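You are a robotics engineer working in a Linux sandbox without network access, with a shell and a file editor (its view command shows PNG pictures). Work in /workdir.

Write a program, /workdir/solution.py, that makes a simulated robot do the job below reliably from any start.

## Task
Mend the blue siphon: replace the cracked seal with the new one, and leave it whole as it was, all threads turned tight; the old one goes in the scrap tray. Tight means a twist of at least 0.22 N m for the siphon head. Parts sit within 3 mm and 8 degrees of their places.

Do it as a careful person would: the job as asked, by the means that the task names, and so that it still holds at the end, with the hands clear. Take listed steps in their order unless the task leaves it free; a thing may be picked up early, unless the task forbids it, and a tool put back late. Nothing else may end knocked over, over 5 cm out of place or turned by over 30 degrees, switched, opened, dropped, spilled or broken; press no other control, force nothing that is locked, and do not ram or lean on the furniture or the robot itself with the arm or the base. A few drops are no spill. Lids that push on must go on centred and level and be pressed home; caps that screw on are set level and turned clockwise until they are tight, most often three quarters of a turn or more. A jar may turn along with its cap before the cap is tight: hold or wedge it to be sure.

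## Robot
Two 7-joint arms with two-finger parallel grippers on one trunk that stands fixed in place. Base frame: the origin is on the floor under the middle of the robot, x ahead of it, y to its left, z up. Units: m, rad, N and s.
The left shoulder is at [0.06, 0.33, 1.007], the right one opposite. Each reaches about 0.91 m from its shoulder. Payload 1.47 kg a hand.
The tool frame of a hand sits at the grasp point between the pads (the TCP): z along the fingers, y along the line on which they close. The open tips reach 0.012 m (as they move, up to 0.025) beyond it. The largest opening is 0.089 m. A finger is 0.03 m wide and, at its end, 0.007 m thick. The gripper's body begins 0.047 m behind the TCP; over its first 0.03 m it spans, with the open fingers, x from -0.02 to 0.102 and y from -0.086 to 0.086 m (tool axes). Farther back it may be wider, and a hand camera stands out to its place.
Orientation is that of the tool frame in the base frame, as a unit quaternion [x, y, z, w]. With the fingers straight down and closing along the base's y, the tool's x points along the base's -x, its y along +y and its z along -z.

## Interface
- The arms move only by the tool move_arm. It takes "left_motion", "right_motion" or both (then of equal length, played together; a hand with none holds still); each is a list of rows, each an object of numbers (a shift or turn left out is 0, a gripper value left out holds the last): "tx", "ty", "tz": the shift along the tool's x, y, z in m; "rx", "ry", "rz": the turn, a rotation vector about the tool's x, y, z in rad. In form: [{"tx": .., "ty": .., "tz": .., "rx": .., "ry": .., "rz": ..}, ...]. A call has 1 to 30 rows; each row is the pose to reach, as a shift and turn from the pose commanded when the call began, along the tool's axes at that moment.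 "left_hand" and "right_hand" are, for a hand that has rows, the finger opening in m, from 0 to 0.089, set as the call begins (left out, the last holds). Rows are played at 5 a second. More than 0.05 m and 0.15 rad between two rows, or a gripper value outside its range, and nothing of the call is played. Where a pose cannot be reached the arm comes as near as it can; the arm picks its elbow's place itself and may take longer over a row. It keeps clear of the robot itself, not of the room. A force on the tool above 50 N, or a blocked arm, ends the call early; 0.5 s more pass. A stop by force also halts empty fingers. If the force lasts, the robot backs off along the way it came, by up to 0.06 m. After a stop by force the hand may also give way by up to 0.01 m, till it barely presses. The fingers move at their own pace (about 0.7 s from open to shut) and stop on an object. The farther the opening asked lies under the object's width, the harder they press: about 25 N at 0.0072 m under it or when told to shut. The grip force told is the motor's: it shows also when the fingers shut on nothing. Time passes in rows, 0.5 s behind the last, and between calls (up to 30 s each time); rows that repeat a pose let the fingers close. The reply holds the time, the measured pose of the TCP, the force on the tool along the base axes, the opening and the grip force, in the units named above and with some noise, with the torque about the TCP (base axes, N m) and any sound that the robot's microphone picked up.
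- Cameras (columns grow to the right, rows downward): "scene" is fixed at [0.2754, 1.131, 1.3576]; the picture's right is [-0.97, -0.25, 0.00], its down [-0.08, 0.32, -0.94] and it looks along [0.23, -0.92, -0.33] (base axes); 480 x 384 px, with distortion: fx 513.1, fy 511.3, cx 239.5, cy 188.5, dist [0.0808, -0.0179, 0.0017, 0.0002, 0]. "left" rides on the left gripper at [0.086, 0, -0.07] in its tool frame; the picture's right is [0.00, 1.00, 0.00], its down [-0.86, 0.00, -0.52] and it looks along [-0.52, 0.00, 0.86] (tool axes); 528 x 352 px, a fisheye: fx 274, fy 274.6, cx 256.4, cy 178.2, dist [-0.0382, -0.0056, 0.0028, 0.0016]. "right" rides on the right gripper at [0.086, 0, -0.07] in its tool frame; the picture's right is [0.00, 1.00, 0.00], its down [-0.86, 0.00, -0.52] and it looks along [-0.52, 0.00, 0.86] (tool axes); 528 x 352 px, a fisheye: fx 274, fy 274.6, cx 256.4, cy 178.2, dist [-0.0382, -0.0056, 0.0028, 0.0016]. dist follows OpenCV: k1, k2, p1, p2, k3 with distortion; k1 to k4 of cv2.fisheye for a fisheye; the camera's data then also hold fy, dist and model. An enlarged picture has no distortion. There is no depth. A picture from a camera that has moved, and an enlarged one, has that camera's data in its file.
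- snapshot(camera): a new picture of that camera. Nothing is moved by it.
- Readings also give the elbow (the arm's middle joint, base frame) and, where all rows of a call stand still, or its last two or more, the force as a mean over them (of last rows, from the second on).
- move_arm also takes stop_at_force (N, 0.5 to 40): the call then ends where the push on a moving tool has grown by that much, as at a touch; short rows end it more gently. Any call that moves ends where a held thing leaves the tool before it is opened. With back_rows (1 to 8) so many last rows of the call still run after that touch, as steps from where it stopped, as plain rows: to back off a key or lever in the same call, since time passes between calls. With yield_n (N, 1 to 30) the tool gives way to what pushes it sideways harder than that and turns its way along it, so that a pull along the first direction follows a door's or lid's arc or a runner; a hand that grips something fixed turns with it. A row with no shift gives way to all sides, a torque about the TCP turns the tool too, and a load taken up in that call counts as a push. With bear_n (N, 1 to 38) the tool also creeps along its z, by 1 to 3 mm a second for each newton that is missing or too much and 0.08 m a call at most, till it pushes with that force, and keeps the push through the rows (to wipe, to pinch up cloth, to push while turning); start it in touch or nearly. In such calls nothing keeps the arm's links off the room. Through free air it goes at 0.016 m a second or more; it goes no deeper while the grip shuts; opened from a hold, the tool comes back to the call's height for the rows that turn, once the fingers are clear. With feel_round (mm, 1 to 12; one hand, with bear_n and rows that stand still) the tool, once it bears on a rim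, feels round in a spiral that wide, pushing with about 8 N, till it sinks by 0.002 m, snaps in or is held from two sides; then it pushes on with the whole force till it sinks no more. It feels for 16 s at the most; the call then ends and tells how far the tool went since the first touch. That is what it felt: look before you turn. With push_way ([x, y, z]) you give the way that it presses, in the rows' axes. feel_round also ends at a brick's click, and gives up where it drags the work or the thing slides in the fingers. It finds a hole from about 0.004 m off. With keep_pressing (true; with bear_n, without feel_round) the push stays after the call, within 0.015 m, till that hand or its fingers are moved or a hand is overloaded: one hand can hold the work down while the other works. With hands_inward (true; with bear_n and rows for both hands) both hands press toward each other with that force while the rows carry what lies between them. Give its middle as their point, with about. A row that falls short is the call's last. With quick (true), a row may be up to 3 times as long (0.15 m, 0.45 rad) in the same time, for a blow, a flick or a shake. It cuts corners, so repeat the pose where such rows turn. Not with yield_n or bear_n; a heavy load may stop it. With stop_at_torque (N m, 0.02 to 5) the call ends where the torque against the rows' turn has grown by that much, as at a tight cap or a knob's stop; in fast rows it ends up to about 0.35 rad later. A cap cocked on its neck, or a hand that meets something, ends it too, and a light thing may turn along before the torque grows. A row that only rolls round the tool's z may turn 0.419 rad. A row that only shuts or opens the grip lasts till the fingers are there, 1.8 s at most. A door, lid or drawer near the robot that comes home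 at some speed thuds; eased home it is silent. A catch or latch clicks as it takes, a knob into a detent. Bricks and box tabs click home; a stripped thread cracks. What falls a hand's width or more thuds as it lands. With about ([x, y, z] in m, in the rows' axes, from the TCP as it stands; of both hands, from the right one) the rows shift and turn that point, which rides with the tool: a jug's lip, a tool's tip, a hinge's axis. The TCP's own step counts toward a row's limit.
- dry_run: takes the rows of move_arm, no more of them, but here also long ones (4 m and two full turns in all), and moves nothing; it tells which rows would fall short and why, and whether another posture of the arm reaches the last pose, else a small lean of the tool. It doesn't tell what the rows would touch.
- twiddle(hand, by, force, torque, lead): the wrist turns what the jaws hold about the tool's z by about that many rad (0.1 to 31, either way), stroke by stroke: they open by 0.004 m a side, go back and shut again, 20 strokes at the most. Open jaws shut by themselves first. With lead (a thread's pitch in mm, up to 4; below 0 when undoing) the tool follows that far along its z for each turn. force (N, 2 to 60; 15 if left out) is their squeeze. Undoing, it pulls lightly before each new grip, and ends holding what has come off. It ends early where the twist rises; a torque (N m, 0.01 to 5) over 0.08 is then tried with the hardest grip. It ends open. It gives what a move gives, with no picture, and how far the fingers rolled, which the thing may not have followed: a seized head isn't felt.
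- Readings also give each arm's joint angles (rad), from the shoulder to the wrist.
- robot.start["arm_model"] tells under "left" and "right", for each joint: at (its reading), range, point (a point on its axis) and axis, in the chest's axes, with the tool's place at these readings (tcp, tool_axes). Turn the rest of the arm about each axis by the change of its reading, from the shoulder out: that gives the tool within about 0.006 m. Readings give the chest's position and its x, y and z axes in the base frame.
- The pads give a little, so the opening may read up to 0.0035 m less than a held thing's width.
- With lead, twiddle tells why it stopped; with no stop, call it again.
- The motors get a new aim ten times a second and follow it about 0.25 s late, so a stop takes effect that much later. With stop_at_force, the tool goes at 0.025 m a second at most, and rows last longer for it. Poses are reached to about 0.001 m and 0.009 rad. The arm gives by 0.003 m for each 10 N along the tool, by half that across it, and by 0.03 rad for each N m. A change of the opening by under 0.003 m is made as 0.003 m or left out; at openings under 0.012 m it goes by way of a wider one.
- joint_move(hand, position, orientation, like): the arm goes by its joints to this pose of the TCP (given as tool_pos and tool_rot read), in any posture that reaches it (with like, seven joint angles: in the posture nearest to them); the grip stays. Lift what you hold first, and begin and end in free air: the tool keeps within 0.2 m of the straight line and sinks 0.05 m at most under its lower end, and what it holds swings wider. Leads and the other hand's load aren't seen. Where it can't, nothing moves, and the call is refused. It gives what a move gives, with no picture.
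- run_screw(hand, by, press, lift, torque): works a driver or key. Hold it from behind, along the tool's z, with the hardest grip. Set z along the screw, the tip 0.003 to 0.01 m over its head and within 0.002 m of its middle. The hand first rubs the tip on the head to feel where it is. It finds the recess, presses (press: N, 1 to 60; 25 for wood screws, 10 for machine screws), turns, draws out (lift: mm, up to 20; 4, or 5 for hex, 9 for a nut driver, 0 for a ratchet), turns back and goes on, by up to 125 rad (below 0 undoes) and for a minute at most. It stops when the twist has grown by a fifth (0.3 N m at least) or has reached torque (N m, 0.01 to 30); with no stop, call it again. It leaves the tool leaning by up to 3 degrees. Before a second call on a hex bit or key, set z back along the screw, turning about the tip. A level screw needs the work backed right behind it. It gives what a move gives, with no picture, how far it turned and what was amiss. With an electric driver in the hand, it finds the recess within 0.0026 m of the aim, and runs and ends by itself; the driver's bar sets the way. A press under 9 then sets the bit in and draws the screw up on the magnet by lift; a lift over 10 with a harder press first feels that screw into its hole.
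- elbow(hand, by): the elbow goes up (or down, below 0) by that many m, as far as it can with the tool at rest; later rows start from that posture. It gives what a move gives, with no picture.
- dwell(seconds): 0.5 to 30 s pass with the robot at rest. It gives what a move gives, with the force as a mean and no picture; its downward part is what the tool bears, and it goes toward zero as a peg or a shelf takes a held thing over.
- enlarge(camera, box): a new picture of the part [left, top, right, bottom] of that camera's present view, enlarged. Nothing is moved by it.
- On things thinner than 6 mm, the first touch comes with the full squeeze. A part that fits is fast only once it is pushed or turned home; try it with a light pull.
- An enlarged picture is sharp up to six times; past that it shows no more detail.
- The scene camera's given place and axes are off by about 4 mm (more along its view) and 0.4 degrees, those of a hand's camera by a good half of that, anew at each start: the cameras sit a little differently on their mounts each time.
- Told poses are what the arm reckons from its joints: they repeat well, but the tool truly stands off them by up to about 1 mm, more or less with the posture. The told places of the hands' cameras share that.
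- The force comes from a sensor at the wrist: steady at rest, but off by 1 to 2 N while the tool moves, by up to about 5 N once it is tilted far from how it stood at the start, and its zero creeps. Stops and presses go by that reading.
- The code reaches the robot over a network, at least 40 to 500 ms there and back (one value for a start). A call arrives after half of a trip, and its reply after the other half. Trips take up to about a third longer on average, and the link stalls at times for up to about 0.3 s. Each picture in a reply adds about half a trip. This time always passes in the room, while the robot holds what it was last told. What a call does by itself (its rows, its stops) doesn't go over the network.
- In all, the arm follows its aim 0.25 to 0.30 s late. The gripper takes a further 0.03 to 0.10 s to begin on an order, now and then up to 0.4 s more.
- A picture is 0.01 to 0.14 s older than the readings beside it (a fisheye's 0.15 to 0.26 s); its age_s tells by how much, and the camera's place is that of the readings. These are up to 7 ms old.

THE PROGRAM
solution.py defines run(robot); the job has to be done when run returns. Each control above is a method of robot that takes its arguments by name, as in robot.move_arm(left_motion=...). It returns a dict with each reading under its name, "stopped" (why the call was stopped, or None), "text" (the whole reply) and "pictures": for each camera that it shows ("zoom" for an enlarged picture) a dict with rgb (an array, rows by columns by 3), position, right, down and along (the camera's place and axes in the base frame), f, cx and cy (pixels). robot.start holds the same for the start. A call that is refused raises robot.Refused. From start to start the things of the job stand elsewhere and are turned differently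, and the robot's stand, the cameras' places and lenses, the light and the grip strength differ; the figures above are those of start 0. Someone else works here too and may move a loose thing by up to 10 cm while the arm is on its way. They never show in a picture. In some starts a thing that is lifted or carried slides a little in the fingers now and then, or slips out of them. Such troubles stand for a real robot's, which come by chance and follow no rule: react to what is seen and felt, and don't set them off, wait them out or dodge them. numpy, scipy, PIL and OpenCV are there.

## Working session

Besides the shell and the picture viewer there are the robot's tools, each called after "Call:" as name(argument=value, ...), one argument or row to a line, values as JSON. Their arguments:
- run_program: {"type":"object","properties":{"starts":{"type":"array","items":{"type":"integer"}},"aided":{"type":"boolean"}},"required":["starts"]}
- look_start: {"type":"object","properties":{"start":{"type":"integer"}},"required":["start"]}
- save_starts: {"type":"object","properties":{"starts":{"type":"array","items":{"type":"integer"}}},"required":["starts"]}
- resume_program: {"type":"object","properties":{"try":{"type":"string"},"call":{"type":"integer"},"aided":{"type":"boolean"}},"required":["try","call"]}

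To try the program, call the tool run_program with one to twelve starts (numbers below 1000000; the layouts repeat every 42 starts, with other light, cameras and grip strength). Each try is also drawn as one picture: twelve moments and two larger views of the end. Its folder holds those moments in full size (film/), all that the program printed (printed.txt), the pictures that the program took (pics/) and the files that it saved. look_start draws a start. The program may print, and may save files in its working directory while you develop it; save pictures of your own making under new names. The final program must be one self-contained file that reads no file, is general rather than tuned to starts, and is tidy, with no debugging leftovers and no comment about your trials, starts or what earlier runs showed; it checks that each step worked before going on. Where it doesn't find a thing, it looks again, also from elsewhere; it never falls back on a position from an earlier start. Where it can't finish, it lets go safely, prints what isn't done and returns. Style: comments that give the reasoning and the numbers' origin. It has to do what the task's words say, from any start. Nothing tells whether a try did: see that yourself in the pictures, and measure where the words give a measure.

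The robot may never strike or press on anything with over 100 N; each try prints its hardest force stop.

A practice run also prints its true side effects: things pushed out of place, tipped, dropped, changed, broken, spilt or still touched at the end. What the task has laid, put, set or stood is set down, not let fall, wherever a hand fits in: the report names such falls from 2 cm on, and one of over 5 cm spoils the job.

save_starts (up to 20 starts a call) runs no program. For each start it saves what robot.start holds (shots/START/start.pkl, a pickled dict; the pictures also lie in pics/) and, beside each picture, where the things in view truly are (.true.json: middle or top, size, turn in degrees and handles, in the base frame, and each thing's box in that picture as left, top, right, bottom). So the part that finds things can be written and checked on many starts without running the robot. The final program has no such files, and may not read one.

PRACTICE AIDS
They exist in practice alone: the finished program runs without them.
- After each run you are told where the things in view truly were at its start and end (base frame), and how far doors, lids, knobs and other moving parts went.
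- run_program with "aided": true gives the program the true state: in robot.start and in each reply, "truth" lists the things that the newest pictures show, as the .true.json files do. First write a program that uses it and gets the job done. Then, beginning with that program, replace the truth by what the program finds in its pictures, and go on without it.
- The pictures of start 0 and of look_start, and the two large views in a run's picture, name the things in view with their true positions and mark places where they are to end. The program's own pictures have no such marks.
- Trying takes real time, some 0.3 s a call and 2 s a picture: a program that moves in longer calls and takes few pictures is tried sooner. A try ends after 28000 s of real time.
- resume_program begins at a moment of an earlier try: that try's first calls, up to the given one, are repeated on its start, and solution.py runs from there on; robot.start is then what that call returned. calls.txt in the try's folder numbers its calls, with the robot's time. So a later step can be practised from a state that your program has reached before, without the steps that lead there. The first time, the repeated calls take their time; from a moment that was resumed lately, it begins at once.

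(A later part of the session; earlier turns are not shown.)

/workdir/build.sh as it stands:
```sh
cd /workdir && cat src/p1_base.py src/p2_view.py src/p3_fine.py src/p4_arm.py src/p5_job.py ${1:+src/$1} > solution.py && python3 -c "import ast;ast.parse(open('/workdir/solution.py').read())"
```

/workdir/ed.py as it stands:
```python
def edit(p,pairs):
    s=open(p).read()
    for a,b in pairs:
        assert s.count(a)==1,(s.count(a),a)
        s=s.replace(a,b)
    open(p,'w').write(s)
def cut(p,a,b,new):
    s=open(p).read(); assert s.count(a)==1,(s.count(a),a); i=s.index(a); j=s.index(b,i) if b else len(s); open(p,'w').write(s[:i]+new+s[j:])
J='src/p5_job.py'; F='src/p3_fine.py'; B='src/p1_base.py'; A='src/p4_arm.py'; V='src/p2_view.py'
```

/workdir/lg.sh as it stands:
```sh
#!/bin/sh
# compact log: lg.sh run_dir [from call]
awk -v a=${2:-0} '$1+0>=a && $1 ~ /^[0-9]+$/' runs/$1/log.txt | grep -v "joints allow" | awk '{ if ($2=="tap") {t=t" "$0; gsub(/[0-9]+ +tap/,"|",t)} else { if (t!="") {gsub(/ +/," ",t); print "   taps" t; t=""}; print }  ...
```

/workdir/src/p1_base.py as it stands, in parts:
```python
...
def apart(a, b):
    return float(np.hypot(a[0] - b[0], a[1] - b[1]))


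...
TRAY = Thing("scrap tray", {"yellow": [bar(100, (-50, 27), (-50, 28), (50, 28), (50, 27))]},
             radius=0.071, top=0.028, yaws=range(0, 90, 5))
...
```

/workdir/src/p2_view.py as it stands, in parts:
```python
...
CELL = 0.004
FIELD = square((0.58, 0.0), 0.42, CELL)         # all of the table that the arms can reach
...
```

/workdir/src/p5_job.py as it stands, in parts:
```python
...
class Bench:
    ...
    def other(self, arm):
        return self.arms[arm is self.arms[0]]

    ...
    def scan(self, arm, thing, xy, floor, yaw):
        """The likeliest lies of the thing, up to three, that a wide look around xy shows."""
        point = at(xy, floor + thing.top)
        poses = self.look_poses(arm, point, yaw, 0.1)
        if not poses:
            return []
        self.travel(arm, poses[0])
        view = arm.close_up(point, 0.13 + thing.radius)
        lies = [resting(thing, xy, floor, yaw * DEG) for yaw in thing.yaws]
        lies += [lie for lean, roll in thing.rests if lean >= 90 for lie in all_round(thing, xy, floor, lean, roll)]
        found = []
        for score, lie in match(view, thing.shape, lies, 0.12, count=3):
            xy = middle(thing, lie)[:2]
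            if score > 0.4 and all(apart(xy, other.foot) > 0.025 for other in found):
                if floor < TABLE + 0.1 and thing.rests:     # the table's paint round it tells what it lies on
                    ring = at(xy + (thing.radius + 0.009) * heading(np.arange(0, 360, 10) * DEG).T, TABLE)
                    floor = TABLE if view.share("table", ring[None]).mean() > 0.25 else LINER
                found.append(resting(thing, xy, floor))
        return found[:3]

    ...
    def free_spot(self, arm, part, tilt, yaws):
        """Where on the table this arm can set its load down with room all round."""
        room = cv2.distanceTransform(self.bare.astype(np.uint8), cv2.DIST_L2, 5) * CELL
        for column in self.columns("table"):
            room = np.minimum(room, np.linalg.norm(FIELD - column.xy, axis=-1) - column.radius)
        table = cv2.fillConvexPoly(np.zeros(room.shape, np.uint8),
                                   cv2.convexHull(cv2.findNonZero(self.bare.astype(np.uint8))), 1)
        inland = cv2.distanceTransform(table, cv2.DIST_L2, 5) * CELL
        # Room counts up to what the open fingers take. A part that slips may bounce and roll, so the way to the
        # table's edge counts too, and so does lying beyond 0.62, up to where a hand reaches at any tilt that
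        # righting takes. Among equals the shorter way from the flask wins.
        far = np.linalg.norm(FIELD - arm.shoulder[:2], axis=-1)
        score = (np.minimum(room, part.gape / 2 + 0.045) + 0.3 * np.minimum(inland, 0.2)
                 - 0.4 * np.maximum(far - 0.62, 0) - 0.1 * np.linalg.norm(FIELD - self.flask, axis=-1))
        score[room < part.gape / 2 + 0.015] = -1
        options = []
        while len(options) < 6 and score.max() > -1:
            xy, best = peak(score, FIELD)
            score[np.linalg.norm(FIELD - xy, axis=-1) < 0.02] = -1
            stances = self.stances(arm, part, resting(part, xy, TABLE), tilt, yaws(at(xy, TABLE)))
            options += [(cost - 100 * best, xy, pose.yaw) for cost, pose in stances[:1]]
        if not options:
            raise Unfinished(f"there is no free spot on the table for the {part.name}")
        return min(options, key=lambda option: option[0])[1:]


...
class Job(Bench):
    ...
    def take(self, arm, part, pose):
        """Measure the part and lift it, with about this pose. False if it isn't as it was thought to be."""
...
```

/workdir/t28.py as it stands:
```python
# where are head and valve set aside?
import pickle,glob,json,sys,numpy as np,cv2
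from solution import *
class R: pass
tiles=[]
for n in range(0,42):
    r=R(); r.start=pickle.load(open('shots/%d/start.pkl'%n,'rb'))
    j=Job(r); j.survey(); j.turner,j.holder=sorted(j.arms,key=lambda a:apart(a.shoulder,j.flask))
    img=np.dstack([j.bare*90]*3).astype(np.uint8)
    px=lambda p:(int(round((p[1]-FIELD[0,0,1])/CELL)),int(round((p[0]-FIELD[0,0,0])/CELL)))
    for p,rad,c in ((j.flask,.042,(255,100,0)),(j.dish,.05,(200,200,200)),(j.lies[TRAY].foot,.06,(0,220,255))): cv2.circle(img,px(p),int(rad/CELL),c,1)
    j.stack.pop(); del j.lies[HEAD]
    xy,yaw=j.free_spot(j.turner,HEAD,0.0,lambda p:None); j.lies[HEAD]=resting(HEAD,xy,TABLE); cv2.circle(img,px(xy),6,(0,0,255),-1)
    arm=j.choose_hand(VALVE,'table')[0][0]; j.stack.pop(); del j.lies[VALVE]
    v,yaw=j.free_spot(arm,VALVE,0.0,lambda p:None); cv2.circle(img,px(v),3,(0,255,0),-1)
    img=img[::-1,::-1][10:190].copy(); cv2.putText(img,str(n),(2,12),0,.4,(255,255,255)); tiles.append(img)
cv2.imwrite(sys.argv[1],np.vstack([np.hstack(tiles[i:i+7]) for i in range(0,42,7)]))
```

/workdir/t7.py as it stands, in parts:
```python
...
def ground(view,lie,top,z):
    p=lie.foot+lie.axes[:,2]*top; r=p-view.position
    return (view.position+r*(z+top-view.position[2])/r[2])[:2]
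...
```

Call:
run_program(
  starts=[125,126,127,128,129,130,131,132,133,134,135,136],
)

```text
start 125: the program ran to its end; ended at 658 s after 320 calls; force stops 0; side effects: none; picture: runs/064_start125/film.png
truly, at the start (base frame, m): siphon flask middle [0.562, 0.03, 0.829], turned -60.0 degrees; new seal middle [0.516, -0.109, 0.753], turned -106.0 degrees; siphon head middle [0.563, 0.03, 0.938], turned -60.0 degrees; scrap top [0.69, 0.155, 0.744], turned -90.0 degrees; grate bar middle [0.484, -0.28, 0.757], turned 0.0 degrees; spares dish middle [0.516, -0.109, 0.746], turned -106.0 degrees; grate bar middle [0.52, -0.28, 0.757], turned 0.0 degrees; grate bar middle [0.556, -0.28, 0.757], turned 0.0 degrees
truly, at the end (base frame, m): siphon flask middle [0.561, 0.03, 0.829], turned -60.0 degrees; new seal middle [0.561, 0.03, 0.92], turned -104.0 degrees; brass valve middle [0.561, 0.029, 0.936], turned 160.0 degrees; siphon head middle [0.561, 0.03, 0.938], turned -63.0 degrees; cracked seal middle [0.691, 0.155, 0.753], turned -66.0 degrees; scrap top [0.69, 0.155, 0.744], turned -90.0 degrees; firebrick middle [0.478, -0.433, 0.751], turned 0.0 degrees; grate bar middle [0.484, -0.28, 0.757], turned 0.0 degrees; firebrick middle [0.478, -0.519, 0.751], turned 0.0 degrees
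The siphon is mended.

start 126: the program ran to its end; ended at 650 s after 320 calls; force stops 0; side effects: none; picture: runs/064_start126/film.png
truly, at the start (base frame, m): siphon flask middle [0.612, 0.015, 0.829], turned -98.0 degrees; new seal middle [0.502, -0.105, 0.753], turned -85.0 degrees; siphon head middle [0.612, 0.015, 0.938], turned -98.0 degrees; scrap top [0.69, 0.155, 0.744], turned -90.0 degrees
truly, at the end (base frame, m): siphon flask middle [0.613, 0.015, 0.829], turned -98.0 degrees; new seal middle [0.613, 0.015, 0.92], turned -81.0 degrees; brass valve middle [0.614, 0.015, 0.936], turned -129.0 degrees; siphon head middle [0.612, 0.015, 0.938], turned -97.0 degrees; cracked seal middle [0.691, 0.155, 0.753], turned -94.0 degrees; scrap top [0.69, 0.155, 0.744], turned -90.0 degrees; firebrick middle [0.478, -0.433, 0.751], turned 0.0 degrees; grate bar middle [0.484, -0.28, 0.757], turned 0.0 degrees; firebrick middle [0.478, -0.519, 0.751], turned 0.0 degrees
The siphon is mended.

start 127: the program ran to its end; ended at 650 s after 373 calls; force stops 0; side effects: none; picture: runs/064_start127/film.png
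truly, at the start (base frame, m): siphon flask middle [0.473, 0.045, 0.829], turned -103.0 degrees; new seal middle [0.465, -0.098, 0.753], turned -83.0 degrees; siphon head middle [0.473, 0.045, 0.938], turned -103.0 degrees; scrap top [0.64, 0.055, 0.744], turned -90.0 degrees; spares dish middle [0.465, -0.098, 0.746], turned -83.0 degrees
truly, at the end (base frame, m): siphon flask middle [0.471, 0.046, 0.829], turned -100.0 degrees; new seal middle [0.471, 0.047, 0.92], turned -87.0 degrees; brass valve middle [0.471, 0.047, 0.936], turned -20.0 degrees; siphon head middle [0.471, 0.046, 0.938], turned -101.0 degrees; cracked seal middle [0.638, 0.055, 0.753], turned -102.0 degrees; scrap top [0.64, 0.055, 0.744], turned -90.0 degrees; grate bar middle [0.434, -0.38, 0.757], turned 0.0 degrees; grate bar middle [0.47, -0.38, 0.757], turned 0.0 degrees; firebrick middle [0.428, -0.533, 0.751], turned 0.0 degrees; grate bar middle [0.506, -0.38, 0.757], turned 0.0 degrees
The siphon is mended.

start 128: the program ran to its end; ended at 679 s after 329 calls; force stops 0; side effects: none; picture: runs/064_start128/film.png
truly, at the start (base frame, m): siphon flask middle [0.5, 0.188, 0.829], turned -52.0 degrees; new seal middle [0.607, -0.04, 0.753], turned -94.0 degrees; siphon head middle [0.501, 0.187, 0.938], turned -52.0 degrees; scrap top [0.69, 0.205, 0.744], turned -90.0 degrees; grate bar middle [0.484, -0.23, 0.757], turned 0.0 degrees; grate bar middle [0.52, -0.23, 0.757], turned 0.0 degrees; grate bar middle [0.556, -0.23, 0.757], turned 0.0 degrees
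truly, at the end (base frame, m): siphon flask middle [0.5, 0.187, 0.829], turned -55.0 degrees; new seal middle [0.5, 0.187, 0.92], turned -101.0 degrees; brass valve middle [0.5, 0.187, 0.936], turned -105.0 degrees; siphon head middle [0.501, 0.187, 0.938], turned -50.0 degrees; cracked seal middle [0.689, 0.205, 0.753], turned -58.0 degrees; scrap top [0.69, 0.205, 0.744], turned -90.0 degrees; firebrick middle [0.478, -0.383, 0.751], turned 0.0 degrees; firebrick middle [0.478, -0.469, 0.751], turned 0.0 degrees
The siphon is mended.

start 129: the program ran to its end; ended at 599 s after 337 calls; force stops 0; side effects: none; picture: runs/064_start129/film.png
truly, at the start (base frame, m): siphon flask middle [0.525, -0.004, 0.829], turned -96.0 degrees; new seal middle [0.655, -0.091, 0.753], turned -58.0 degrees; siphon head middle [0.525, -0.004, 0.938], turned -96.0 degrees; scrap top [0.69, 0.105, 0.744], turned -90.0 degrees; grate bar middle [0.484, -0.33, 0.757], turned 0.0 degrees; grate bar middle [0.52, -0.33, 0.757], turned 0.0 degrees; grate bar middle [0.556, -0.33, 0.757], turned 0.0 degrees
truly, at the end (base frame, m): siphon flask middle [0.527, -0.003, 0.829], turned -96.0 degrees; new seal middle [0.528, -0.003, 0.92], turned -55.0 degrees; brass valve middle [0.528, -0.003, 0.936], turned -97.0 degrees; siphon head middle [0.527, -0.004, 0.938], turned -98.0 degrees; cracked seal middle [0.691, 0.105, 0.753], turned -111.0 degrees; scrap top [0.69, 0.105, 0.744], turned -90.0 degrees; grate bar middle [0.484, -0.33, 0.757], turned 0.0 degrees; firebrick middle [0.478, -0.483, 0.751], turned 0.0 degrees
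The siphon is mended.

start 130: the program ran to its end; ended at 701 s after 354 calls; force stops 0; side effects: none; picture: runs/064_start130/film.png
truly, at the start (base frame, m): siphon flask middle [0.514, 0.133, 0.829], turned -105.0 degrees; new seal middle [0.448, -0.107, 0.753], turned -103.0 degrees; siphon head middle [0.514, 0.133, 0.938], turned -105.0 degrees; scrap top [0.64, 0.155, 0.744], turned -90.0 degrees
truly, at the end (base frame, m): siphon flask middle [0.517, 0.138, 0.829], turned -102.0 degrees; new seal middle [0.517, 0.138, 0.92], turned -82.0 degrees; brass valve middle [0.517, 0.138, 0.936], turned 67.0 degrees; siphon head middle [0.517, 0.138, 0.938], turned -103.0 degrees; cracked seal middle [0.641, 0.155, 0.753], turned -108.0 degrees; scrap top [0.64, 0.155, 0.744], turned -90.0 degrees; firebrick middle [0.428, -0.433, 0.751], turned 0.0 degrees; grate bar middle [0.434, -0.28, 0.757], turned 0.0 degrees; firebrick middle [0.428, -0.519, 0.751], turned 0.0 degrees; grate bar middle [0.47, -0.28, 0.757], turned 0.0 degrees
The siphon is mended.

start 131: the program ran to its end; ended at 647 s after 356 calls; force stops 0; side effects: none; picture: runs/064_start131/film.png
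truly, at the start (base frame, m): siphon flask middle [0.515, 0.063, 0.829], turned -113.0 degrees; new seal middle [0.661, -0.113, 0.753], turned -63.0 degrees; siphon head middle [0.515, 0.063, 0.938], turned -113.0 degrees; scrap top [0.658, 0.035, 0.744], turned 66.0 degrees
truly, at the end (base frame, m): siphon flask middle [0.516, 0.063, 0.829], turned -114.0 degrees; new seal middle [0.517, 0.063, 0.92], turned -39.0 degrees; brass valve middle [0.517, 0.062, 0.936], turned -65.0 degrees; siphon head middle [0.516, 0.062, 0.938], turned -113.0 degrees; cracked seal middle [0.659, 0.035, 0.753], turned -111.0 degrees; scrap top [0.658, 0.035, 0.744], turned 66.0 degrees; grate bar middle [0.484, -0.33, 0.757], turned 0.0 degrees; firebrick middle [0.478, -0.483, 0.751], turned 0.0 degrees
The siphon is mended.

start 132: the program ran to its end; ended at 804 s after 394 calls; force stops 0; side effects: none; picture: runs/064_start132/film.png
truly, at the start (base frame, m): siphon flask middle [0.479, -0.048, 0.829], turned -84.0 degrees; new seal middle [0.498, -0.223, 0.753], turned -77.0 degrees; siphon head middle [0.479, -0.048, 0.938], turned -84.0 degrees; scrap top [0.685, -0.124, 0.744], turned -20.0 degrees; spares dish middle [0.498, -0.223, 0.746], turned -77.0 degrees
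truly, at the end (base frame, m): siphon flask middle [0.476, -0.049, 0.829], turned -82.0 degrees; new seal middle [0.477, -0.049, 0.92], turned -69.0 degrees; brass valve middle [0.477, -0.05, 0.936], turned -159.0 degrees; siphon head middle [0.603, -0.394, 0.798], turned 0.0 degrees; cracked seal middle [0.686, -0.124, 0.753], turned -78.0 degrees; scrap top [0.685, -0.124, 0.744], turned -20.0 degrees; grate bar middle [0.484, -0.43, 0.757], turned 0.0 degrees; grate bar middle [0.52, -0.43, 0.757], turned 0.0 degrees
Stopped: neither hand has the reach and the room to move the head.
Not done: the head back on, tight.

start 133: the program ran to its end; ended at 718 s after 434 calls; force stops 0; side effects: none; picture: runs/064_start133/film.png
truly, at the start (base frame, m): siphon flask middle [0.454, -0.025, 0.829], turned -114.0 degrees; new seal middle [0.389, -0.193, 0.753], turned -105.0 degrees; siphon head middle [0.453, -0.026, 0.938], turned -114.0 degrees; scrap top [0.59, 0.005, 0.744], turned -90.0 degrees; spares dish middle [0.389, -0.193, 0.746], turned -105.0 degrees; scrap tray middle [0.59, 0.005, 0.754], turned -90.0 degrees
truly, at the end (base frame, m): siphon flask middle [0.456, -0.024, 0.829], turned -117.0 degrees; new seal middle [0.456, -0.024, 0.92], turned -104.0 degrees; brass valve middle [0.456, -0.023, 0.935], turned -170.0 degrees; siphon head middle [0.456, -0.025, 0.938], turned -115.0 degrees; cracked seal middle [0.591, 0.004, 0.753], turned -109.0 degrees; scrap top [0.59, 0.005, 0.744], turned -90.0 degrees; grate bar middle [0.384, -0.43, 0.757], turned 0.0 degrees; grate bar middle [0.42, -0.43, 0.757], turned 0.0 degrees; grate bar middle [0.456, -0.43, 0.757], turned 0.0 degrees; grate bar middle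 [0.492, -0.43, 0.757], turned 0.0 degrees; firebrick middle [0.378, -0.583, 0.751], turned 0.0 degrees; grate bar middle [0.528, -0.43, 0.757], turned 0.0 degrees
The siphon is mended.

start 134: the program ran to its end; ended at 633 s after 337 calls; force stops 0; side effects: none; picture: runs/064_start134/film.png
truly, at the start (base frame, m): siphon flask middle [0.562, 0.044, 0.829], turned -99.0 degrees; new seal middle [0.625, -0.095, 0.753], turned -107.0 degrees; siphon head middle [0.562, 0.043, 0.938], turned -99.0 degrees; scrap top [0.716, 0.032, 0.744], turned -80.0 degrees
truly, at the end (base frame, m): siphon flask middle [0.562, 0.043, 0.829], turned -96.0 degrees; new seal middle [0.563, 0.043, 0.92], turned -111.0 degrees; brass valve middle [0.562, 0.043, 0.936], turned 136.0 degrees; siphon head middle [0.562, 0.043, 0.938], turned -99.0 degrees; cracked seal middle [0.717, 0.032, 0.753], turned -71.0 degrees; scrap top [0.716, 0.032, 0.744], turned -80.0 degrees
The siphon is mended.

start 135: the program ran to its end; ended at 632 s after 332 calls; force stops 0; side effects: none; picture: runs/064_start135/film.png
truly, at the start (base frame, m): siphon flask middle [0.396, 0.012, 0.829], turned -113.0 degrees; new seal middle [0.399, -0.162, 0.753], turned -123.0 degrees; siphon head middle [0.396, 0.012, 0.938], turned -113.0 degrees; scrap top [0.554, -0.023, 0.744], turned -67.0 degrees; spares dish middle [0.399, -0.162, 0.746], turned -123.0 degrees; scrap tray middle [0.554, -0.023, 0.754], turned -67.0 degrees
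truly, at the end (base frame, m): siphon flask middle [0.398, 0.011, 0.829], turned -113.0 degrees; new seal middle [0.398, 0.01, 0.92], turned -124.0 degrees; brass valve middle [0.398, 0.01, 0.936], turned -112.0 degrees; siphon head middle [0.398, 0.011, 0.938], turned -113.0 degrees; cracked seal middle [0.555, -0.023, 0.753], turned -116.0 degrees; scrap top [0.554, -0.023, 0.744], turned -67.0 degrees; grate bar middle [0.384, -0.38, 0.757], turned 0.0 degrees; grate bar middle [0.42, -0.38, 0.757], turned 0.0 degrees; grate bar middle [0.456, -0.38, 0.757], turned 0.0 degrees; firebrick middle [0.378, -0.533, 0.751], turned 0.0 degrees; grate bar middle [0.492, -0.38, 0.757], turned 0.0 degrees; grate bar middle [0.528, -0.38, 0.757], turned 0.0 degrees
The siphon is mended.

start 136: the program ran to its end; ended at 598 s after 334 calls; force stops 0; side effects: none; picture: runs/064_start136/film.png
truly, at the start (base frame, m): siphon flask middle [0.447, 0.154, 0.829], turned -60.0 degrees; new seal middle [0.533, -0.114, 0.753], turned -68.0 degrees; siphon head middle [0.447, 0.154, 0.938], turned -60.0 degrees; scrap top [0.59, 0.155, 0.744], turned -90.0 degrees; spares dish middle [0.533, -0.114, 0.746], turned -68.0 degrees; grate bar middle [0.384, -0.28, 0.757], turned 0.0 degrees; grate bar middle [0.42, -0.28, 0.757], turned 0.0 degrees; grate bar middle [0.456, -0.28, 0.757], turned 0.0 degrees; grate bar middle [0.492, -0.28, 0.757], turned 0.0 degrees
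truly, at the end (base frame, m): siphon flask middle [0.446, 0.153, 0.829], turned -54.0 degrees; new seal middle [0.446, 0.152, 0.92], turned -74.0 degrees; brass valve middle [0.445, 0.152, 0.936], turned -164.0 degrees; siphon head middle [0.446, 0.152, 0.938], turned -58.0 degrees; cracked seal middle [0.59, 0.154, 0.753], turned -57.0 degrees; scrap top [0.59, 0.155, 0.744], turned -90.0 degrees; firebrick middle [0.378, -0.433, 0.751], turned 0.0 degrees; grate bar middle [0.384, -0.28, 0.757], turned 0.0 degrees; firebrick middle [0.378, -0.519, 0.751], turned 0.0 degrees; grate bar middle [0.42, -0.28, 0.757], turned 0.0 degrees; grate bar middle [0.456, -0.28, 0.757], turned 0.0 degrees; grate bar middle [0.492, -0.28, 0.757], turned 0.0 degrees
The siphon is mended.
```

```bash
cd /workdir; sh lg.sh 064_start132 0 220 | cut -c1-220
```

```text
6 look r head yaw -0 [475.3 -46.9 938.5] y -83.7 lean 0 q [0.78] dg [-0.7 1.1 0.5]
10 look r head yaw -180 [481.7 -50.1 937.2] y -83.3 lean 0 q [0.59] dg [ 6.3 -3.3 -0.8]
14 look r head yaw -0 [475.5 -46.8 938.5] y -83.8 lean 0 q [0.78] dg [0.1 0.1 0.5]
14 calibrate right head -> [None, array([-3.1, -1.7, -0.1])]
17 look r head yaw -0 [478.6 -48.4 938.6] y -83.8 lean 0 q [0.78] dg [ 3.2 -1.6 0.6]
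22 look r head yaw -0 [478.1 -48.6 939.6] y -83.9 lean 0 q [0.74] dg [-0.6 -0.1 1.6]
28 look r head yaw -0 [477.6 -48.5 939.1] y -83.9 lean 0 q [0.74] dg [-0.9 0. 1.1]
38 leave_head -> 286
50 leave_head -> 466
62 leave_head -> 646
74 leave_head -> 826
86 leave_head -> 1006
110 lower right -> 0.20
115 look r head yaw -43 [ 632.4 -264.2 775.9] y -43.1 lean 0 q [0.79] dg [ 0.1 -0.3 0.9]
115 choose_hand valve table -> ('right', -46, 0)
119 look r valve yaw -46 [476.7 -49.2 938.9] q [0.78] dg [-1.1 -0.7 3.4]
127 take right valve -> True
132 lower right -> -0.30
137 look r valve yaw -230 [597.2 -20.6 753.9] y -143.5 lean 0 q [0.95] dg [ 1.2 -0.7 1.4]
137 move valve table -> None
137 choose_hand cracked seal tray -> ('right', -226, 0)
142 look r cracked seal yaw -226 [476.5 -49.2 920.6] q [1.0] dg [-0.7 0.5 0.6]
150 take right cracked seal -> True
154 look r scrap tray yaw -226 [ 685.3 -125. 754. ] y 69.8 lean 0 q [0.55] dg [ 1.3 -5. 0. ]
159 lower right -> -0.50
164 look r scrap tray yaw -222 [ 685.2 -124.8 754. ] y 69.8 lean 0 q [0.56] dg [-0. 0.2 0. ]
167 look r cracked seal yaw -222 [ 685.3 -124.8 754.1] y 4.2 lean 0 q [0.98] dg [-0.5 0.1 1.1]
167 move cracked seal tray -> None
167 choose_hand new seal flask -> ('right', -226, 0)
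171 look r new seal yaw -226 [ 497.4 -223.5 754.2] y 13.1 lean 0 q [1.0] dg [ 1.4 -3.5 1.2]
179 take right new seal -> True
179 seating_yaw right -> -218
183 look r flask yaw -218 [476.3 -49. 829. ] q [1.0] dg [-0.1 0.2 0. ]
183 seating_yaw right -> -218
188 lower right -> -0.30
 taps | -0.30
193 look r new seal yaw -218 [476.7 -49.6 920.5] y 21.3 lean 0 q [0.97] dg [ 0.1 -0.5 0.5]
193 move new seal flask -> None
193 choose_hand valve flask -> ('right', -210, 0)
198 look r valve yaw -230 [597.4 -20.4 754. ] y -143.5 lean 0 q [0.95] dg [ 0.4 -0.1 1.5]
206 ! right stopped in row 4 (right hand): the held thing left the tool; the commanded pose is now the measured one []
211 look r valve yaw -230 [585.2 -40.8 750.3] y -119.0 lean 91 q [0.46] dg [-6.1 -9.4 10.5]
214 look r valve yaw -310 [585.7 -41.1 750.3] y -118.9 lean 92 q [0.47] dg [-5.6 -9.6 10.7]
217 look r valve yaw -260 [585.1 -40.6 750.4] y -119.0 lean 92 q [0.51] dg [-0.6 0.5 0.2]
217 recover -> None
217 choose_hand valve table -> ('right', -299, 0)
220 look r valve yaw -299 [585.9 -40.8 750.4] y -119.0 lean 92 q [0.48] dg [ 0.7 -0.2 -0.1]
228 ! right stopped in row 4 (right hand): the held thing left the tool; the commanded pose is now the measured one []
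233 look r valve yaw -299 [590.3 -37.9 750.4] y -117.6 lean 92 q [0.52] dg [ 9.4 13.4 10.8]
236 look r valve yaw -249 [590. -37.9 750.3] y -117.8 lean 91 q [0.5] dg [ 9.2 13.4 10.5]
236 recover -> None
236 choose_hand valve table -> ('right', -298, -12)
239 look r valve yaw -298 [590.4 -37.9 750.4] y -117.5 lean 92 q [0.0] dg [ 0.3 -0. 0.4]
247 take right valve -> True
252 lower right -> 1.00
258 look r valve yaw -238 [604.5 -8.4 750.2] y -56.5 lean 90 q [0.43] dg [ 1.7 -1.7 10.2]
261 look r valve yaw -308 [604.8 -8.5 750.4] y -56.4 lean 92 q [0.6] dg [ 2. -1.7 10.8]
264 look r valve yaw -238 [603.8 -8. 750.5] y -56.1 lean 93 q [0.49] dg [-1.1 0.4 0.4]
264 move valve flask -> None
264 choose_hand valve table -> ('right', -236, -25)
268 look r valve yaw -236 [604.1 -8.1 750.4] y -56.2 lean 93 q [0.38] dg [ 0.3 -0.1 -0.1]
276 take right valve -> True
281 lower right -> 1.50
287 look r valve yaw -238 [595.2 5.4 753.7] y -57.7 lean 0 q [0.93] dg [-1. 1.2 1.2]
287 move valve flask -> None
287 choose_hand valve flask -> ('right', -208, 0)
293 look r valve yaw -208 [594.9 5.4 753.9] y -57.7 lean 0 q [0.91] dg [-0.1 -0.2 1.4]
303 take right valve -> True
303 seating_yaw right -> -206
307 look r new seal yaw -206 [476.9 -49.7 920.4] y 21.3 lean 0 q [0.97] dg [ 0.2 -0.1 0.4]
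307 seating_yaw right -> -206
311 lower right -> 0.00
 taps | 0.00
316 look r valve yaw -206 [477. -49.9 936.1] y -55.8 lean 0 q [1.0] dg [-0.2 -0.3 0.6]
316 move valve flask -> None
321 look r head yaw -223 [ 632.6 -264.4 775.8] y -43.3 lean 0 q [0.76] dg [ 0. -0.1 0.8]
329 take right head -> True
330 ! right stopped in row 6 (right hand): the held thing left the tool; the commanded pose is now the measured one [('heard', 'thud')]
335 look r head NONE None
338 look r head NONE None
341 scan right head -> [array([ 667.2, -153.2, 740. ])]
344 look r head NONE None
347 look r head NONE None
350 scan right head -> [array([ 686.2, -158. , 740. ]), array([ 661.4, -148.8, 740. ]), array([ 565.8, -370.1, 740. ])]
354 look r head NONE None
357 look r head NONE None
360 look r head NONE None
363 look r head NONE None
366 look r head NONE None
369 look r head NONE None
372 scan right head -> [array([ 873.7, -263.5, 744. ]), array([ 851.4, -246.5, 740. ]), array([ 900.3, -245.5, 744. ])]
375 look r head NONE None
378 look r head NONE None
381 look r head yaw -213 [ 871.3 -261.2 775.7] y 87.0 lean 161 q [0.16] dg [ 11.5 -22.7 68.7]
386 look r head yaw -143 [ 871.5 -260.9 775.7] y 87.3 lean 159 q [0.34] dg [ 11.3 -23.6 68.3]
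390 look r head yaw -213 [ 873.8 -265. 773.6] y 89.5 lean 162 q [0.19] dg [ 0.5 2.8 -0.8]
390 recover -> None
390 choose_hand head table -> []
390 choose_hand head table -> []
390 Traceback (most recent call last):
390 calls 390
```

View /workdir/runs/064_start132/film.png

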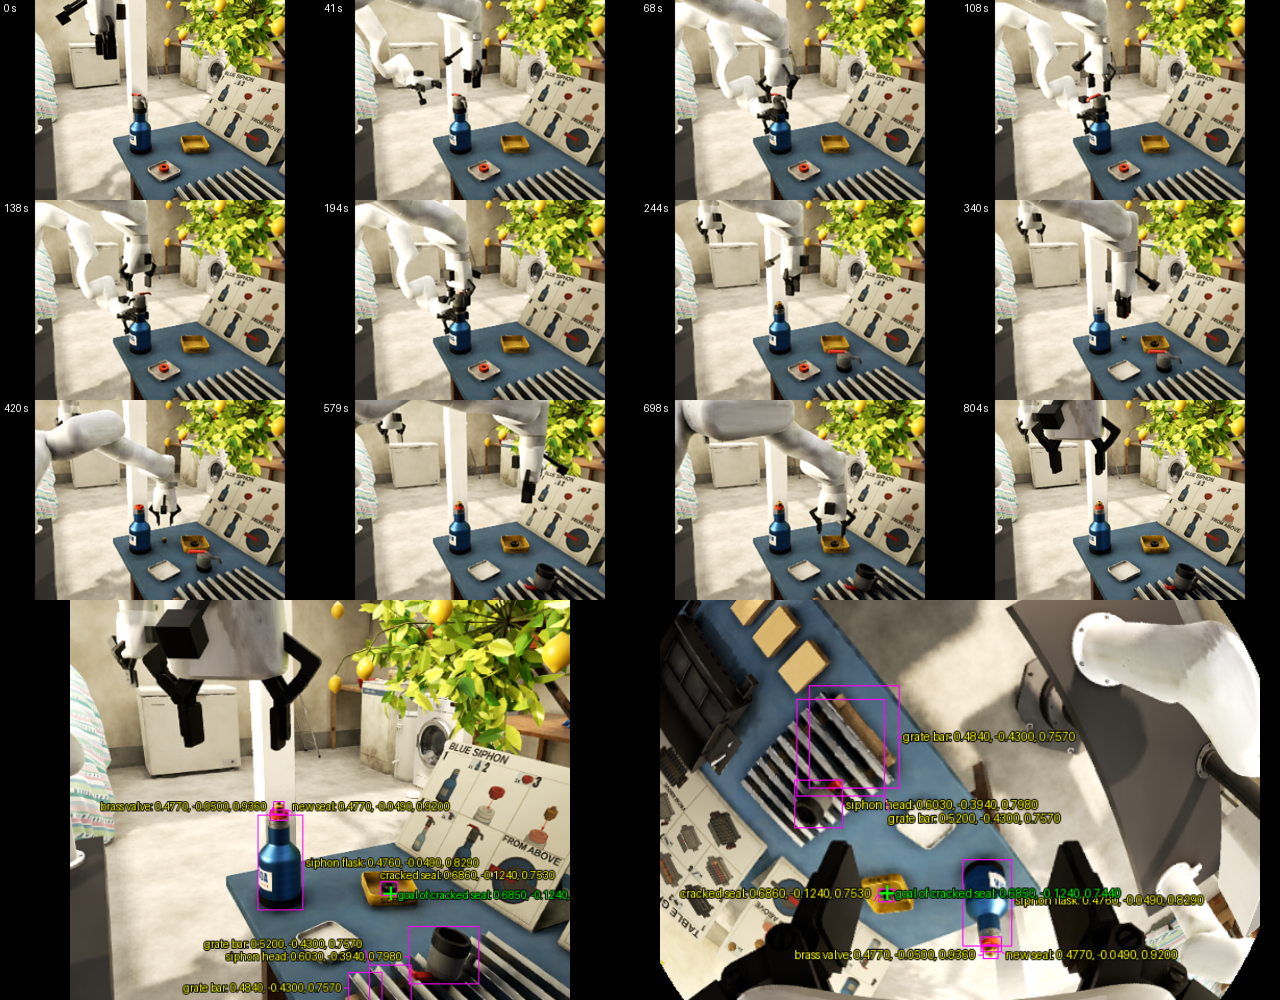

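```bash
cd /workdir && p(){ awk -v a=$2 -v b=$3 '$1>=a && $1<=b' runs/$1/moves.txt | sed 's/ q\[.*el\[[^]]*\]//' | cut -c1-230; }; p 064_start132 322 334; ls runs/064_start132/pics | tail -50 | grep png | tr '\n' ' '; grep -h "left the tool" runs/0[3-6]*/moves.txt | sed 's/ q\[.*el\[[^]]*\]//' | cut -c1-60,120-260 | head -50
```

```text
322 t562.4 r n2 [0.6327, -0.2648, 0.8421] yaw 136.5 tilt -0.1 F[-0.2, -0.6, -1.0] T[0.09, -0.03, -0.02] w0.0759 0.1  []
325 t566.7 r n9 [0.6325, -0.264, 0.8017] yaw 136.5 tilt -0.1 F[0.0, -0.5, -0.7] T[0.07, -0.01, -0.02] w0.0759 0.2  []
326 t568.6 r n5 [0.6323, -0.2639, 0.7821] yaw 137.0 tilt 0.0 F[-0.1, -0.4, -0.4] T[0.06, -0.02, -0.02] w0.0759 0.1  []
327 t570.4 r n4 [0.6323, -0.2643, 0.7825] yaw 137.0 tilt 0.0 F[-0.4, 0.0, 0.3] T[0.07, 0.0, -0.03] w0.0488 18.6  []
328 t572.1 r n5 [0.6325, -0.2642, 0.7941] yaw 136.5 tilt 0.0 F[-0.1, -0.4, -1.6] T[0.06, -0.01, -0.02] w0.0488 18.7  []
329 t573.6 r n4 [0.6324, -0.2649, 0.8279] yaw 136.5 tilt 0.0 F[-0.1, -0.6, -1.7] T[0.09, -0.03, -0.01] w0.0488 18.4  []
330 t575.7 r n8 [0.6323, -0.2644, 0.9642] yaw 136.6 tilt 0.2 F[0.0, -0.3, -0.5] T[0.05, -0.02, -0.02] w0.0455 0.0 stopped in row 6 (right hand): the held thing left the tool; the commanded pose is now the measured one [('heard', '
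331 t577.6 r n6 [0.6324, -0.265, 1.014] yaw 136.6 tilt 0.2 F[-0.1, -0.6, -0.7] T[0.1, -0.01, -0.01] w0.0455 0.1  []
332 t579.3 r n4 [0.6325, -0.2649, 1.0145] yaw 136.6 tilt 0.2 F[0.1, -0.5, -0.5] T[0.08, 0.01, -0.02] w0.0763 0.1  []
333 t581.0 r n5 [0.5923, -0.2262, 0.858] yaw 136.6 tilt -0.0 F[0.0, -0.4, -0.3] T[0.06, 0.0, -0.02] w0.0763 0.0  []
330_zoom.png 336_zoom.png 341_zoom.png 351_zoom.png 361_zoom.png 366_zoom.png 369_zoom.png 381_zoom.png 384_zoom.png 387_zoom.png 391_zoom.png 394_zoom.png 397_zoom.png 402_zoom.png 405_zoom.png 408_zoom.png 412_zoom.png 415_zoom.png 418_zoom.png 421_zoom.png 425_zoom.png 428_zoom.png 431_zoom.png 436_zoom.png 441_zoom.png 236 t417.7 l n4 [0.4959, 0.0999, 0.8276] yaw -57.6 tilt -0.0n row 4 (left hand): the held thing left the tool; the commanded pose is now the measured one []
204 t439.7 r n8 [0.7319, -0.2733, 0.9844] yaw -55.0 tilt -0.d in row 8 (right hand): the held thing left the tool; the commanded pose is now the measured one [('heard', 'thud')]
128 t243.8 r n8 [0.6721, -0.1478, 0.8131] yaw -83.2 tilt -0.in row 8 (right hand): the held thing left the tool; the commanded pose is now the measured one []
229 t414.8 l n8 [0.3941, 0.0118, 1.0065] yaw -62.7 tilt -0.0d in row 8 (left hand): the held thing left the tool; the commanded pose is now the measured one [('heard', 'thud')]
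129 t248.9 r n5 [0.4997, 0.0762, 1.0011] yaw -77.7 tilt -0.1 row 5 (right hand): the held thing left the tool; the commanded pose is now the measured one [('heard', 'thud')]
256 t451.7 l n5 [0.5157, 0.0896, 0.8055] yaw 90.2 tilt 54.9 n row 5 (left hand): the held thing left the tool; the commanded pose is now the measured one []
213 t374.5 l n8 [0.4529, 0.2076, 0.9939] yaw -67.4 tilt -0.0ped in row 8 (left hand): the held thing left the tool; the commanded pose is now the measured one [('heard', 'thud')]
127 t274.6 l n5 [0.5958, 0.0163, 0.9673] yaw -60.3 tilt -0.1in row 5 (left hand): the held thing left the tool; the commanded pose is now the measured one []
183 t364.9 l n4 [0.6705, -0.0341, 0.777] yaw 169.3 tilt -0.1d in row 4 (left hand): the held thing left the tool; the commanded pose is now the measured one []
117 t271.4 r n4 [0.4781, -0.0091, 0.9997] yaw -163.2 tilt -0 in row 4 (right hand): the held thing left the tool; the commanded pose is now the measured one []
107 t224.6 l n7 [0.5003, 0.1604, 0.8974] yaw -41.2 tilt -0.1 in row 6 (left hand): the held thing left the tool; the commanded pose is now the measured one [('heard', 'thud')]
179 t353.1 l n4 [0.4648, -0.0975, 0.7765] yaw -147.0 tilt 0.d in row 4 (left hand): the held thing left the tool; the commanded pose is now the measured one []
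191 t366.4 r n4 [0.6557, -0.0914, 0.7767] yaw 52.0 tilt -0.2d in row 4 (right hand): the held thing left the tool; the commanded pose is now the measured one []
269 t534.5 r n4 [0.5239, -0.0036, 0.9437] yaw 168.2 tilt 0.0n row 4 (right hand): the held thing left the tool; the commanded pose is now the measured one [('heard', 'thud, thud, thud, thud')]
205 t356.9 l n4 [0.4198, 0.0399, 0.8178] yaw -78.9 tilt 0.1 d in row 4 (left hand): the held thing left the tool; the commanded pose is now the measured one []
148 t277.1 r n4 [0.479, -0.0471, 0.944] yaw 143.5 tilt 0.0 Fn row 4 (right hand): the held thing left the tool; the commanded pose is now the measured one []
178 t316.5 r n4 [0.3886, -0.1927, 0.7763] yaw -86.5 tilt 0.0n row 4 (right hand): the held thing left the tool; the commanded pose is now the measured one []
206 t357.5 r n8 [0.6473, -0.1209, 0.9102] yaw -70.5 tilt -0. in row 5 (right hand): the held thing left the tool; the commanded pose is now the measured one []
127 t242.1 l n4 [0.3975, 0.0101, 1.0013] yaw -123.5 tilt -0.in row 4 (left hand): the held thing left the tool; the commanded pose is now the measured one []
147 t302.9 l n4 [0.4467, 0.1529, 0.9438] yaw -114.4 tilt 0.4d in row 4 (left hand): the held thing left the tool; the commanded pose is now the measured one []
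178 t351.9 l n4 [0.5332, -0.1135, 0.7763] yaw -123.1 tilt -0pped in row 4 (left hand): the held thing left the tool; the commanded pose is now the measured one []
227 t428.1 r n8 [0.5929, -0.2389, 0.9947] yaw -170.4 tilt 0.ed in row 8 (right hand): the held thing left the tool; the commanded pose is now the measured one [('heard', 'thud')]
371 t884.3 l n4 [0.4854, -0.0077, 0.7808] yaw 62.5 tilt -24.ped in row 4 (left hand): the held thing left the tool; the commanded pose is now the measured one []
462 t1155.8 r n10 [0.5769, 0.0603, 0.8148] yaw 146.1 tilt 14ed in row 8 (right hand): the held thing left the tool; the commanded pose is now the measured one []
182 t348.6 l n4 [0.671, -0.0339, 0.7777] yaw 169.4 tilt 3.9  in row 4 (left hand): the held thing left the tool; the commanded pose is now the measured one []
148 t281.1 r n4 [0.4841, -0.0823, 0.944] yaw -79.5 tilt -0.1n row 4 (right hand): the held thing left the tool; the commanded pose is now the measured one []
178 t326.0 r n4 [0.5746, -0.2052, 0.7774] yaw -96.3 tilt 0.1in row 4 (right hand): the held thing left the tool; the commanded pose is now the measured one []
224 t416.6 r n8 [0.5355, -0.1643, 0.906] yaw 68.8 tilt -0.3  in row 5 (right hand): the held thing left the tool; the commanded pose is now the measured one []
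253 t447.5 l n4 [0.5283, -0.073, 0.8276] yaw -129.4 tilt 0.2 row 4 (left hand): the held thing left the tool; the commanded pose is now the measured one []
206 t379.9 r n4 [0.5972, -0.0203, 0.8182] yaw 149.9 tilt -0.ped in row 4 (right hand): the held thing left the tool; the commanded pose is now the measured one []
228 t413.2 r n4 [0.5865, -0.0405, 0.8175] yaw 60.9 tilt 0.2 n row 4 (right hand): the held thing left the tool; the commanded pose is now the measured one []
330 t575.7 r n8 [0.6323, -0.2644, 0.9642] yaw 136.6 tilt 0.2ed in row 6 (right hand): the held thing left the tool; the commanded pose is now the measured one [('heard', 'thud')]
188 t351.7 l n4 [0.6251, -0.094, 0.777] yaw 153.2 tilt 0.4 Frow 4 (left hand): the held thing left the tool; the commanded pose is now the measured one []
```

```bash
cd /workdir && cat h12.py | head -40; cat mont.py; ls runs/064_start132/pics/*.png | tail -22 | xargs -n1 basename | tr '\n' ' '; python3 mont.py my/m132.png 5 0.45 $(ls runs/064_start132/pics/*.png | tail -18 | head -15)
```

```text
from h5 import *
def one(l):
    v=view_of(l); g=Lie(np.array(l['guess']),np.array(l['gaxes']))
    T={t.name:t for t in (HEAD,VALVE,NEW_SEAL,OLD_SEAL)}[l['kind']]
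    lie=recognise(v,T,g,.035 if T is HEAD else .025)
    if lie is None: return None
    lie=levelled(v,T,lie,floor_of(T,g))
    return np.arccos(np.clip(lie.axes[2,2],-1,1))/DEG, apart(lie.place({HEAD:.035,VALVE:.0125}.get(T,.009)*UP),l['truth']['centre'])*1000
if __name__=='__main__':
    L=[l for l in all_looks(sys.argv[1]) if l['kind'] in sys.argv[2].split(',') and l['truth']]
    with Pool() as P: R=P.map(one,L)
    ok=0
    for l,r in zip(L,R):
        d=apart(l['guess'],l['truth']['centre'])
        if r and abs(r[0]-l['truth']['tilt'])<8 and r[1]<5 or (r is None and d>.06): ok+=1
        else: print(l['png'][5:],l['call'],l['kind'],'d %.0f'%(d*1000),l['truth']['tilt'],r)
    print(ok,len(L))
import sys,cv2,numpy as np
def mont(files,cols,out,scale=1.0,labels=None):
    ims=[cv2.imread(f) if isinstance(f,str) else f for f in files]
    h=max(i.shape[0] for i in ims); w=max(i.shape[1] for i in ims)
    rows=(len(ims)+cols-1)//cols
    M=np.zeros((rows*h,cols*w,3),np.uint8)
    for k,i in enumerate(ims):
        i=i.copy()
        if labels: cv2.putText(i,str(labels[k]),(4,18),0,0.6,(0,255,255),2)
        M[k//cols*h:k//cols*h+i.shape[0],k%cols*w:k%cols*w+i.shape[1]]=i
    if scale!=1: M=cv2.resize(M,None,fx=scale,fy=scale,interpolation=cv2.INTER_AREA if scale<1 else cv2.INTER_CUBIC)
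    cv2.imwrite(out,M)
if __name__=='__main__':
    out=sys.argv[1]; cols=int(sys.argv[2]); sc=float(sys.argv[3]); f=sys.argv[4:]
    mont(f,cols,out,sc,[x.split('/')[-1][:-4] for x in f])
351_zoom.png 361_zoom.png 366_zoom.png 369_zoom.png 381_zoom.png 384_zoom.png 387_zoom.png 391_zoom.png 394_zoom.png 397_zoom.png 402_zoom.png 405_zoom.png 408_zoom.png 412_zoom.png 415_zoom.png 418_zoom.png 421_zoom.png 425_zoom.png 428_zoom.png 431_zoom.png 436_zoom.png 441_zoom.png 
```

View /workdir/my/m132.png

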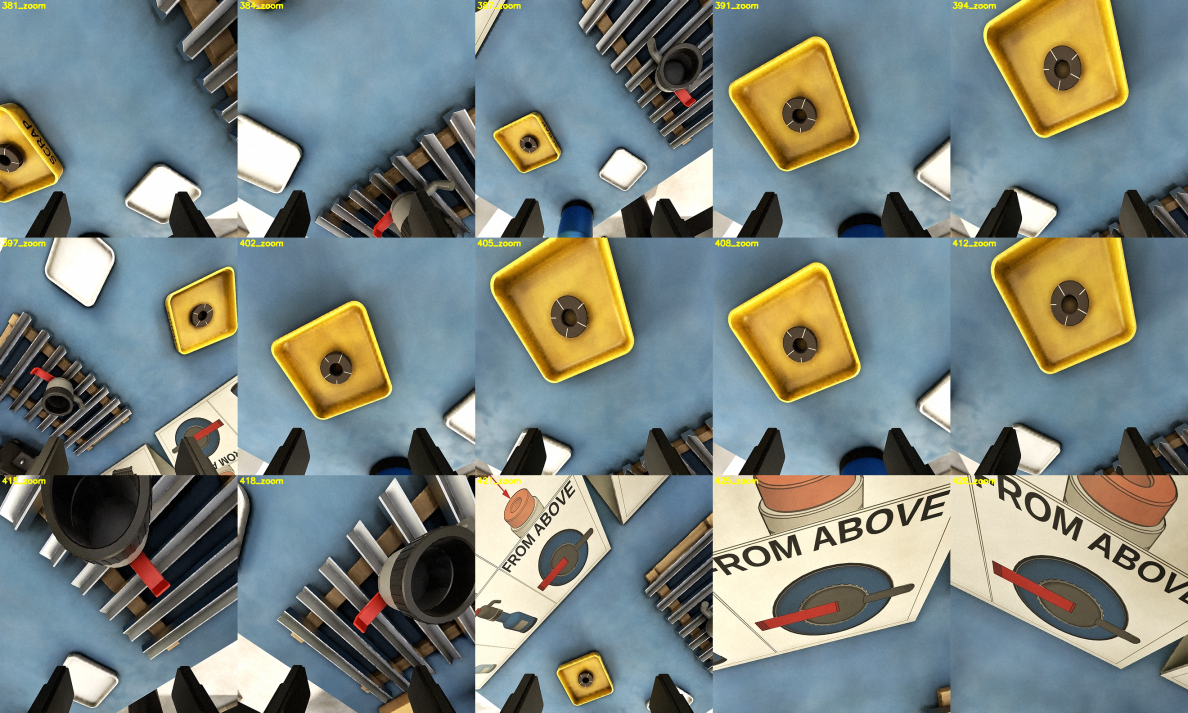

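```bash
cd /workdir && python3 - <<'E'
from ed import *
edit(J,[('''            if score > 0.4 and all(apart(xy, other.foot) > 0.025 for other in found):
''','''            # The board has drawings of all the parts; laid onto the table, they come out beyond its foot.
            if score > 0.4 and xy[0] < self.board + 0.02 and all(apart(xy, other.foot) > 0.025 for other in found):
'''),
('''        table = cv2.fillConvexPoly(np.zeros(room.shape, np.uint8),
                                   cv2.convexHull(cv2.findNonZero(self.bare.astype(np.uint8))), 1)
        inland = cv2.distanceTransform(table, cv2.DIST_L2, 5) * CELL
        # Room counts up to what the open fingers take. A part that slips may bounce and roll, so the way to the
        # table's edge counts too, and so does lying beyond 0.62, up to where a hand reaches at any tilt that
        # righting takes. Among equals the shorter way from the flask wins.
''','''        ground = self.bare.copy()
        for xy in (self.flask, self.dish, self.lies[TRAY].foot[:2]):       # with the table that each of them hides
            ground |= np.linalg.norm(FIELD - xy, axis=-1) < 0.1
        ground &= cv2.fillConvexPoly(np.zeros(room.shape, np.uint8),
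                                     cv2.convexHull(cv2.findNonZero(self.bare.astype(np.uint8))), 1) > 0
        inland = cv2.distanceTransform(ground.astype(np.uint8), cv2.DIST_L2, 5) * CELL
        # Room counts up to what the open fingers take. A part that slips may bounce and roll, so the way to the
        # table's edge and to other people's things counts too, and so does lying beyond 0.62, up to where a hand
        # reaches at any tilt that righting takes. Among equals the shorter way from the flask wins.
''')])
E
sh build.sh && python3 t28.py my/t28_v5b.png && python3 - <<'E'
import cv2
a=cv2.imread('/workdir/my/t28_v5b.png'); cv2.imwrite('/workdir/my/t28_v5b_s.png',cv2.resize(a,None,fx=.8,fy=.8,interpolation=cv2.INTER_AREA))
E
cat src/x_top.py
```

```text
def tumble(j, part):
    """turn the seal farther over"""
    arm = j.turner; lie = j.find(arm, part); best = None
    for a in j.arms:
        for cost, pose in j.stances(a, part, lie, -25 * DEG, j.grip_yaws(a, part, lie)):
            ax = tool_axes(pose.yaw, pose.tilt).T @ lie.axes[:, 2]
            up = (tool_axes(0, 55 * DEG) @ ax)[2]
            if best is None or cost + 50 * up < best[0]: best = (cost + 50 * up, a, pose)
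    _, arm, pose = best
    if not j.take(arm, part, pose): return
    xy, yaw = j.free_spot(arm, part, 55 * DEG, lambda p: [y for y in np.mean(arm.yaw_range(p)) + np.array([-90, -75, -60, 60, 75, 90]) * DEG if apart(p[:2] + 0.2 * heading(y), j.flask) > 0.15])
    j.lower(arm, j.set_pose(arm, np.array(xy), TABLE, yaw, 55 * DEG)); j.let_go(arm, TABLE); j.check(arm, part)
    j.robot.say("=== tumbled", j.lies[part].axes[2, 2])
def drop_head(j, rng):
    arm = j.turner; lie = j.find(arm, HEAD); tilt = rng.choice([-12, -20]) * DEG
    ys = np.concatenate([y + np.array([-25, 25]) * DEG for y in j.grip_yaws(arm, HEAD, lie)])
    pose = j.stances(arm, HEAD, lie, tilt, ys)[0][1]
    if not j.take(arm, HEAD, pose): return
    down = rng.uniform(35, 55) * DEG
    xy, yaw = j.free_spot(arm, HEAD, down, lambda p: [y for y in np.mean(arm.yaw_range(p)) + np.array([-90, -75, -60, 60, 75, 90]) * DEG if apart(p[:2] + 0.2 * heading(y), j.flask) > 0.15])
    j.travel(arm, raised(j.set_pose(arm, np.array(xy), TABLE, yaw, down), rng.uniform(0.012, 0.03)))
    arm.fingers(0.089)
    j.robot.say("=== dropped"); j.recover()
def run(robot):
    r = Spy(robot); SPY.append(r); j = Job(r)
    rng = np.random.default_rng(int(abs(robot.start["left_tool_pos"][0]) * 1e4))
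    j.survey(); j.turner, j.holder = sorted(j.arms, key=lambda arm: apart(arm.shoulder, j.flask))
    def attempt(f, *a):
        try: f(*a)
        except Dropped: j.recover()
    try:
        j.take_head_off()
        for k in range(3):
            attempt(drop_head, j, rng)
            for n in range(4):
                if j.lies[HEAD].upright: break
                attempt(j.move, HEAD, "table")
            print("head", k, n, j.lies[HEAD].upright, r.truth["siphon head"]["tilt"])
    except Exception as e:
        print("FAILED", repr(e)); r.say(traceback.format_exc())
    try:
        for k in range(3):
            if j.lies[NEW_SEAL].axes[2, 2] < -0.9 or r.truth["new seal"]["tilt"] > 160: break
            attempt(tumble, j, NEW_SEAL)
        print("seal over", r.truth["new seal"]["tilt"], j.lies[NEW_SEAL].axes[2, 2])
        for n in range(5):
            if j.lies[NEW_SEAL].upright: break
            attempt(j.move, NEW_SEAL, "table")
        print("seal", n, j.lies[NEW_SEAL].upright, r.truth["new seal"]["tilt"])
    except Exception as e:
        print("FAILED", repr(e)); r.say(traceback.format_exc())
    print(r.n)
```

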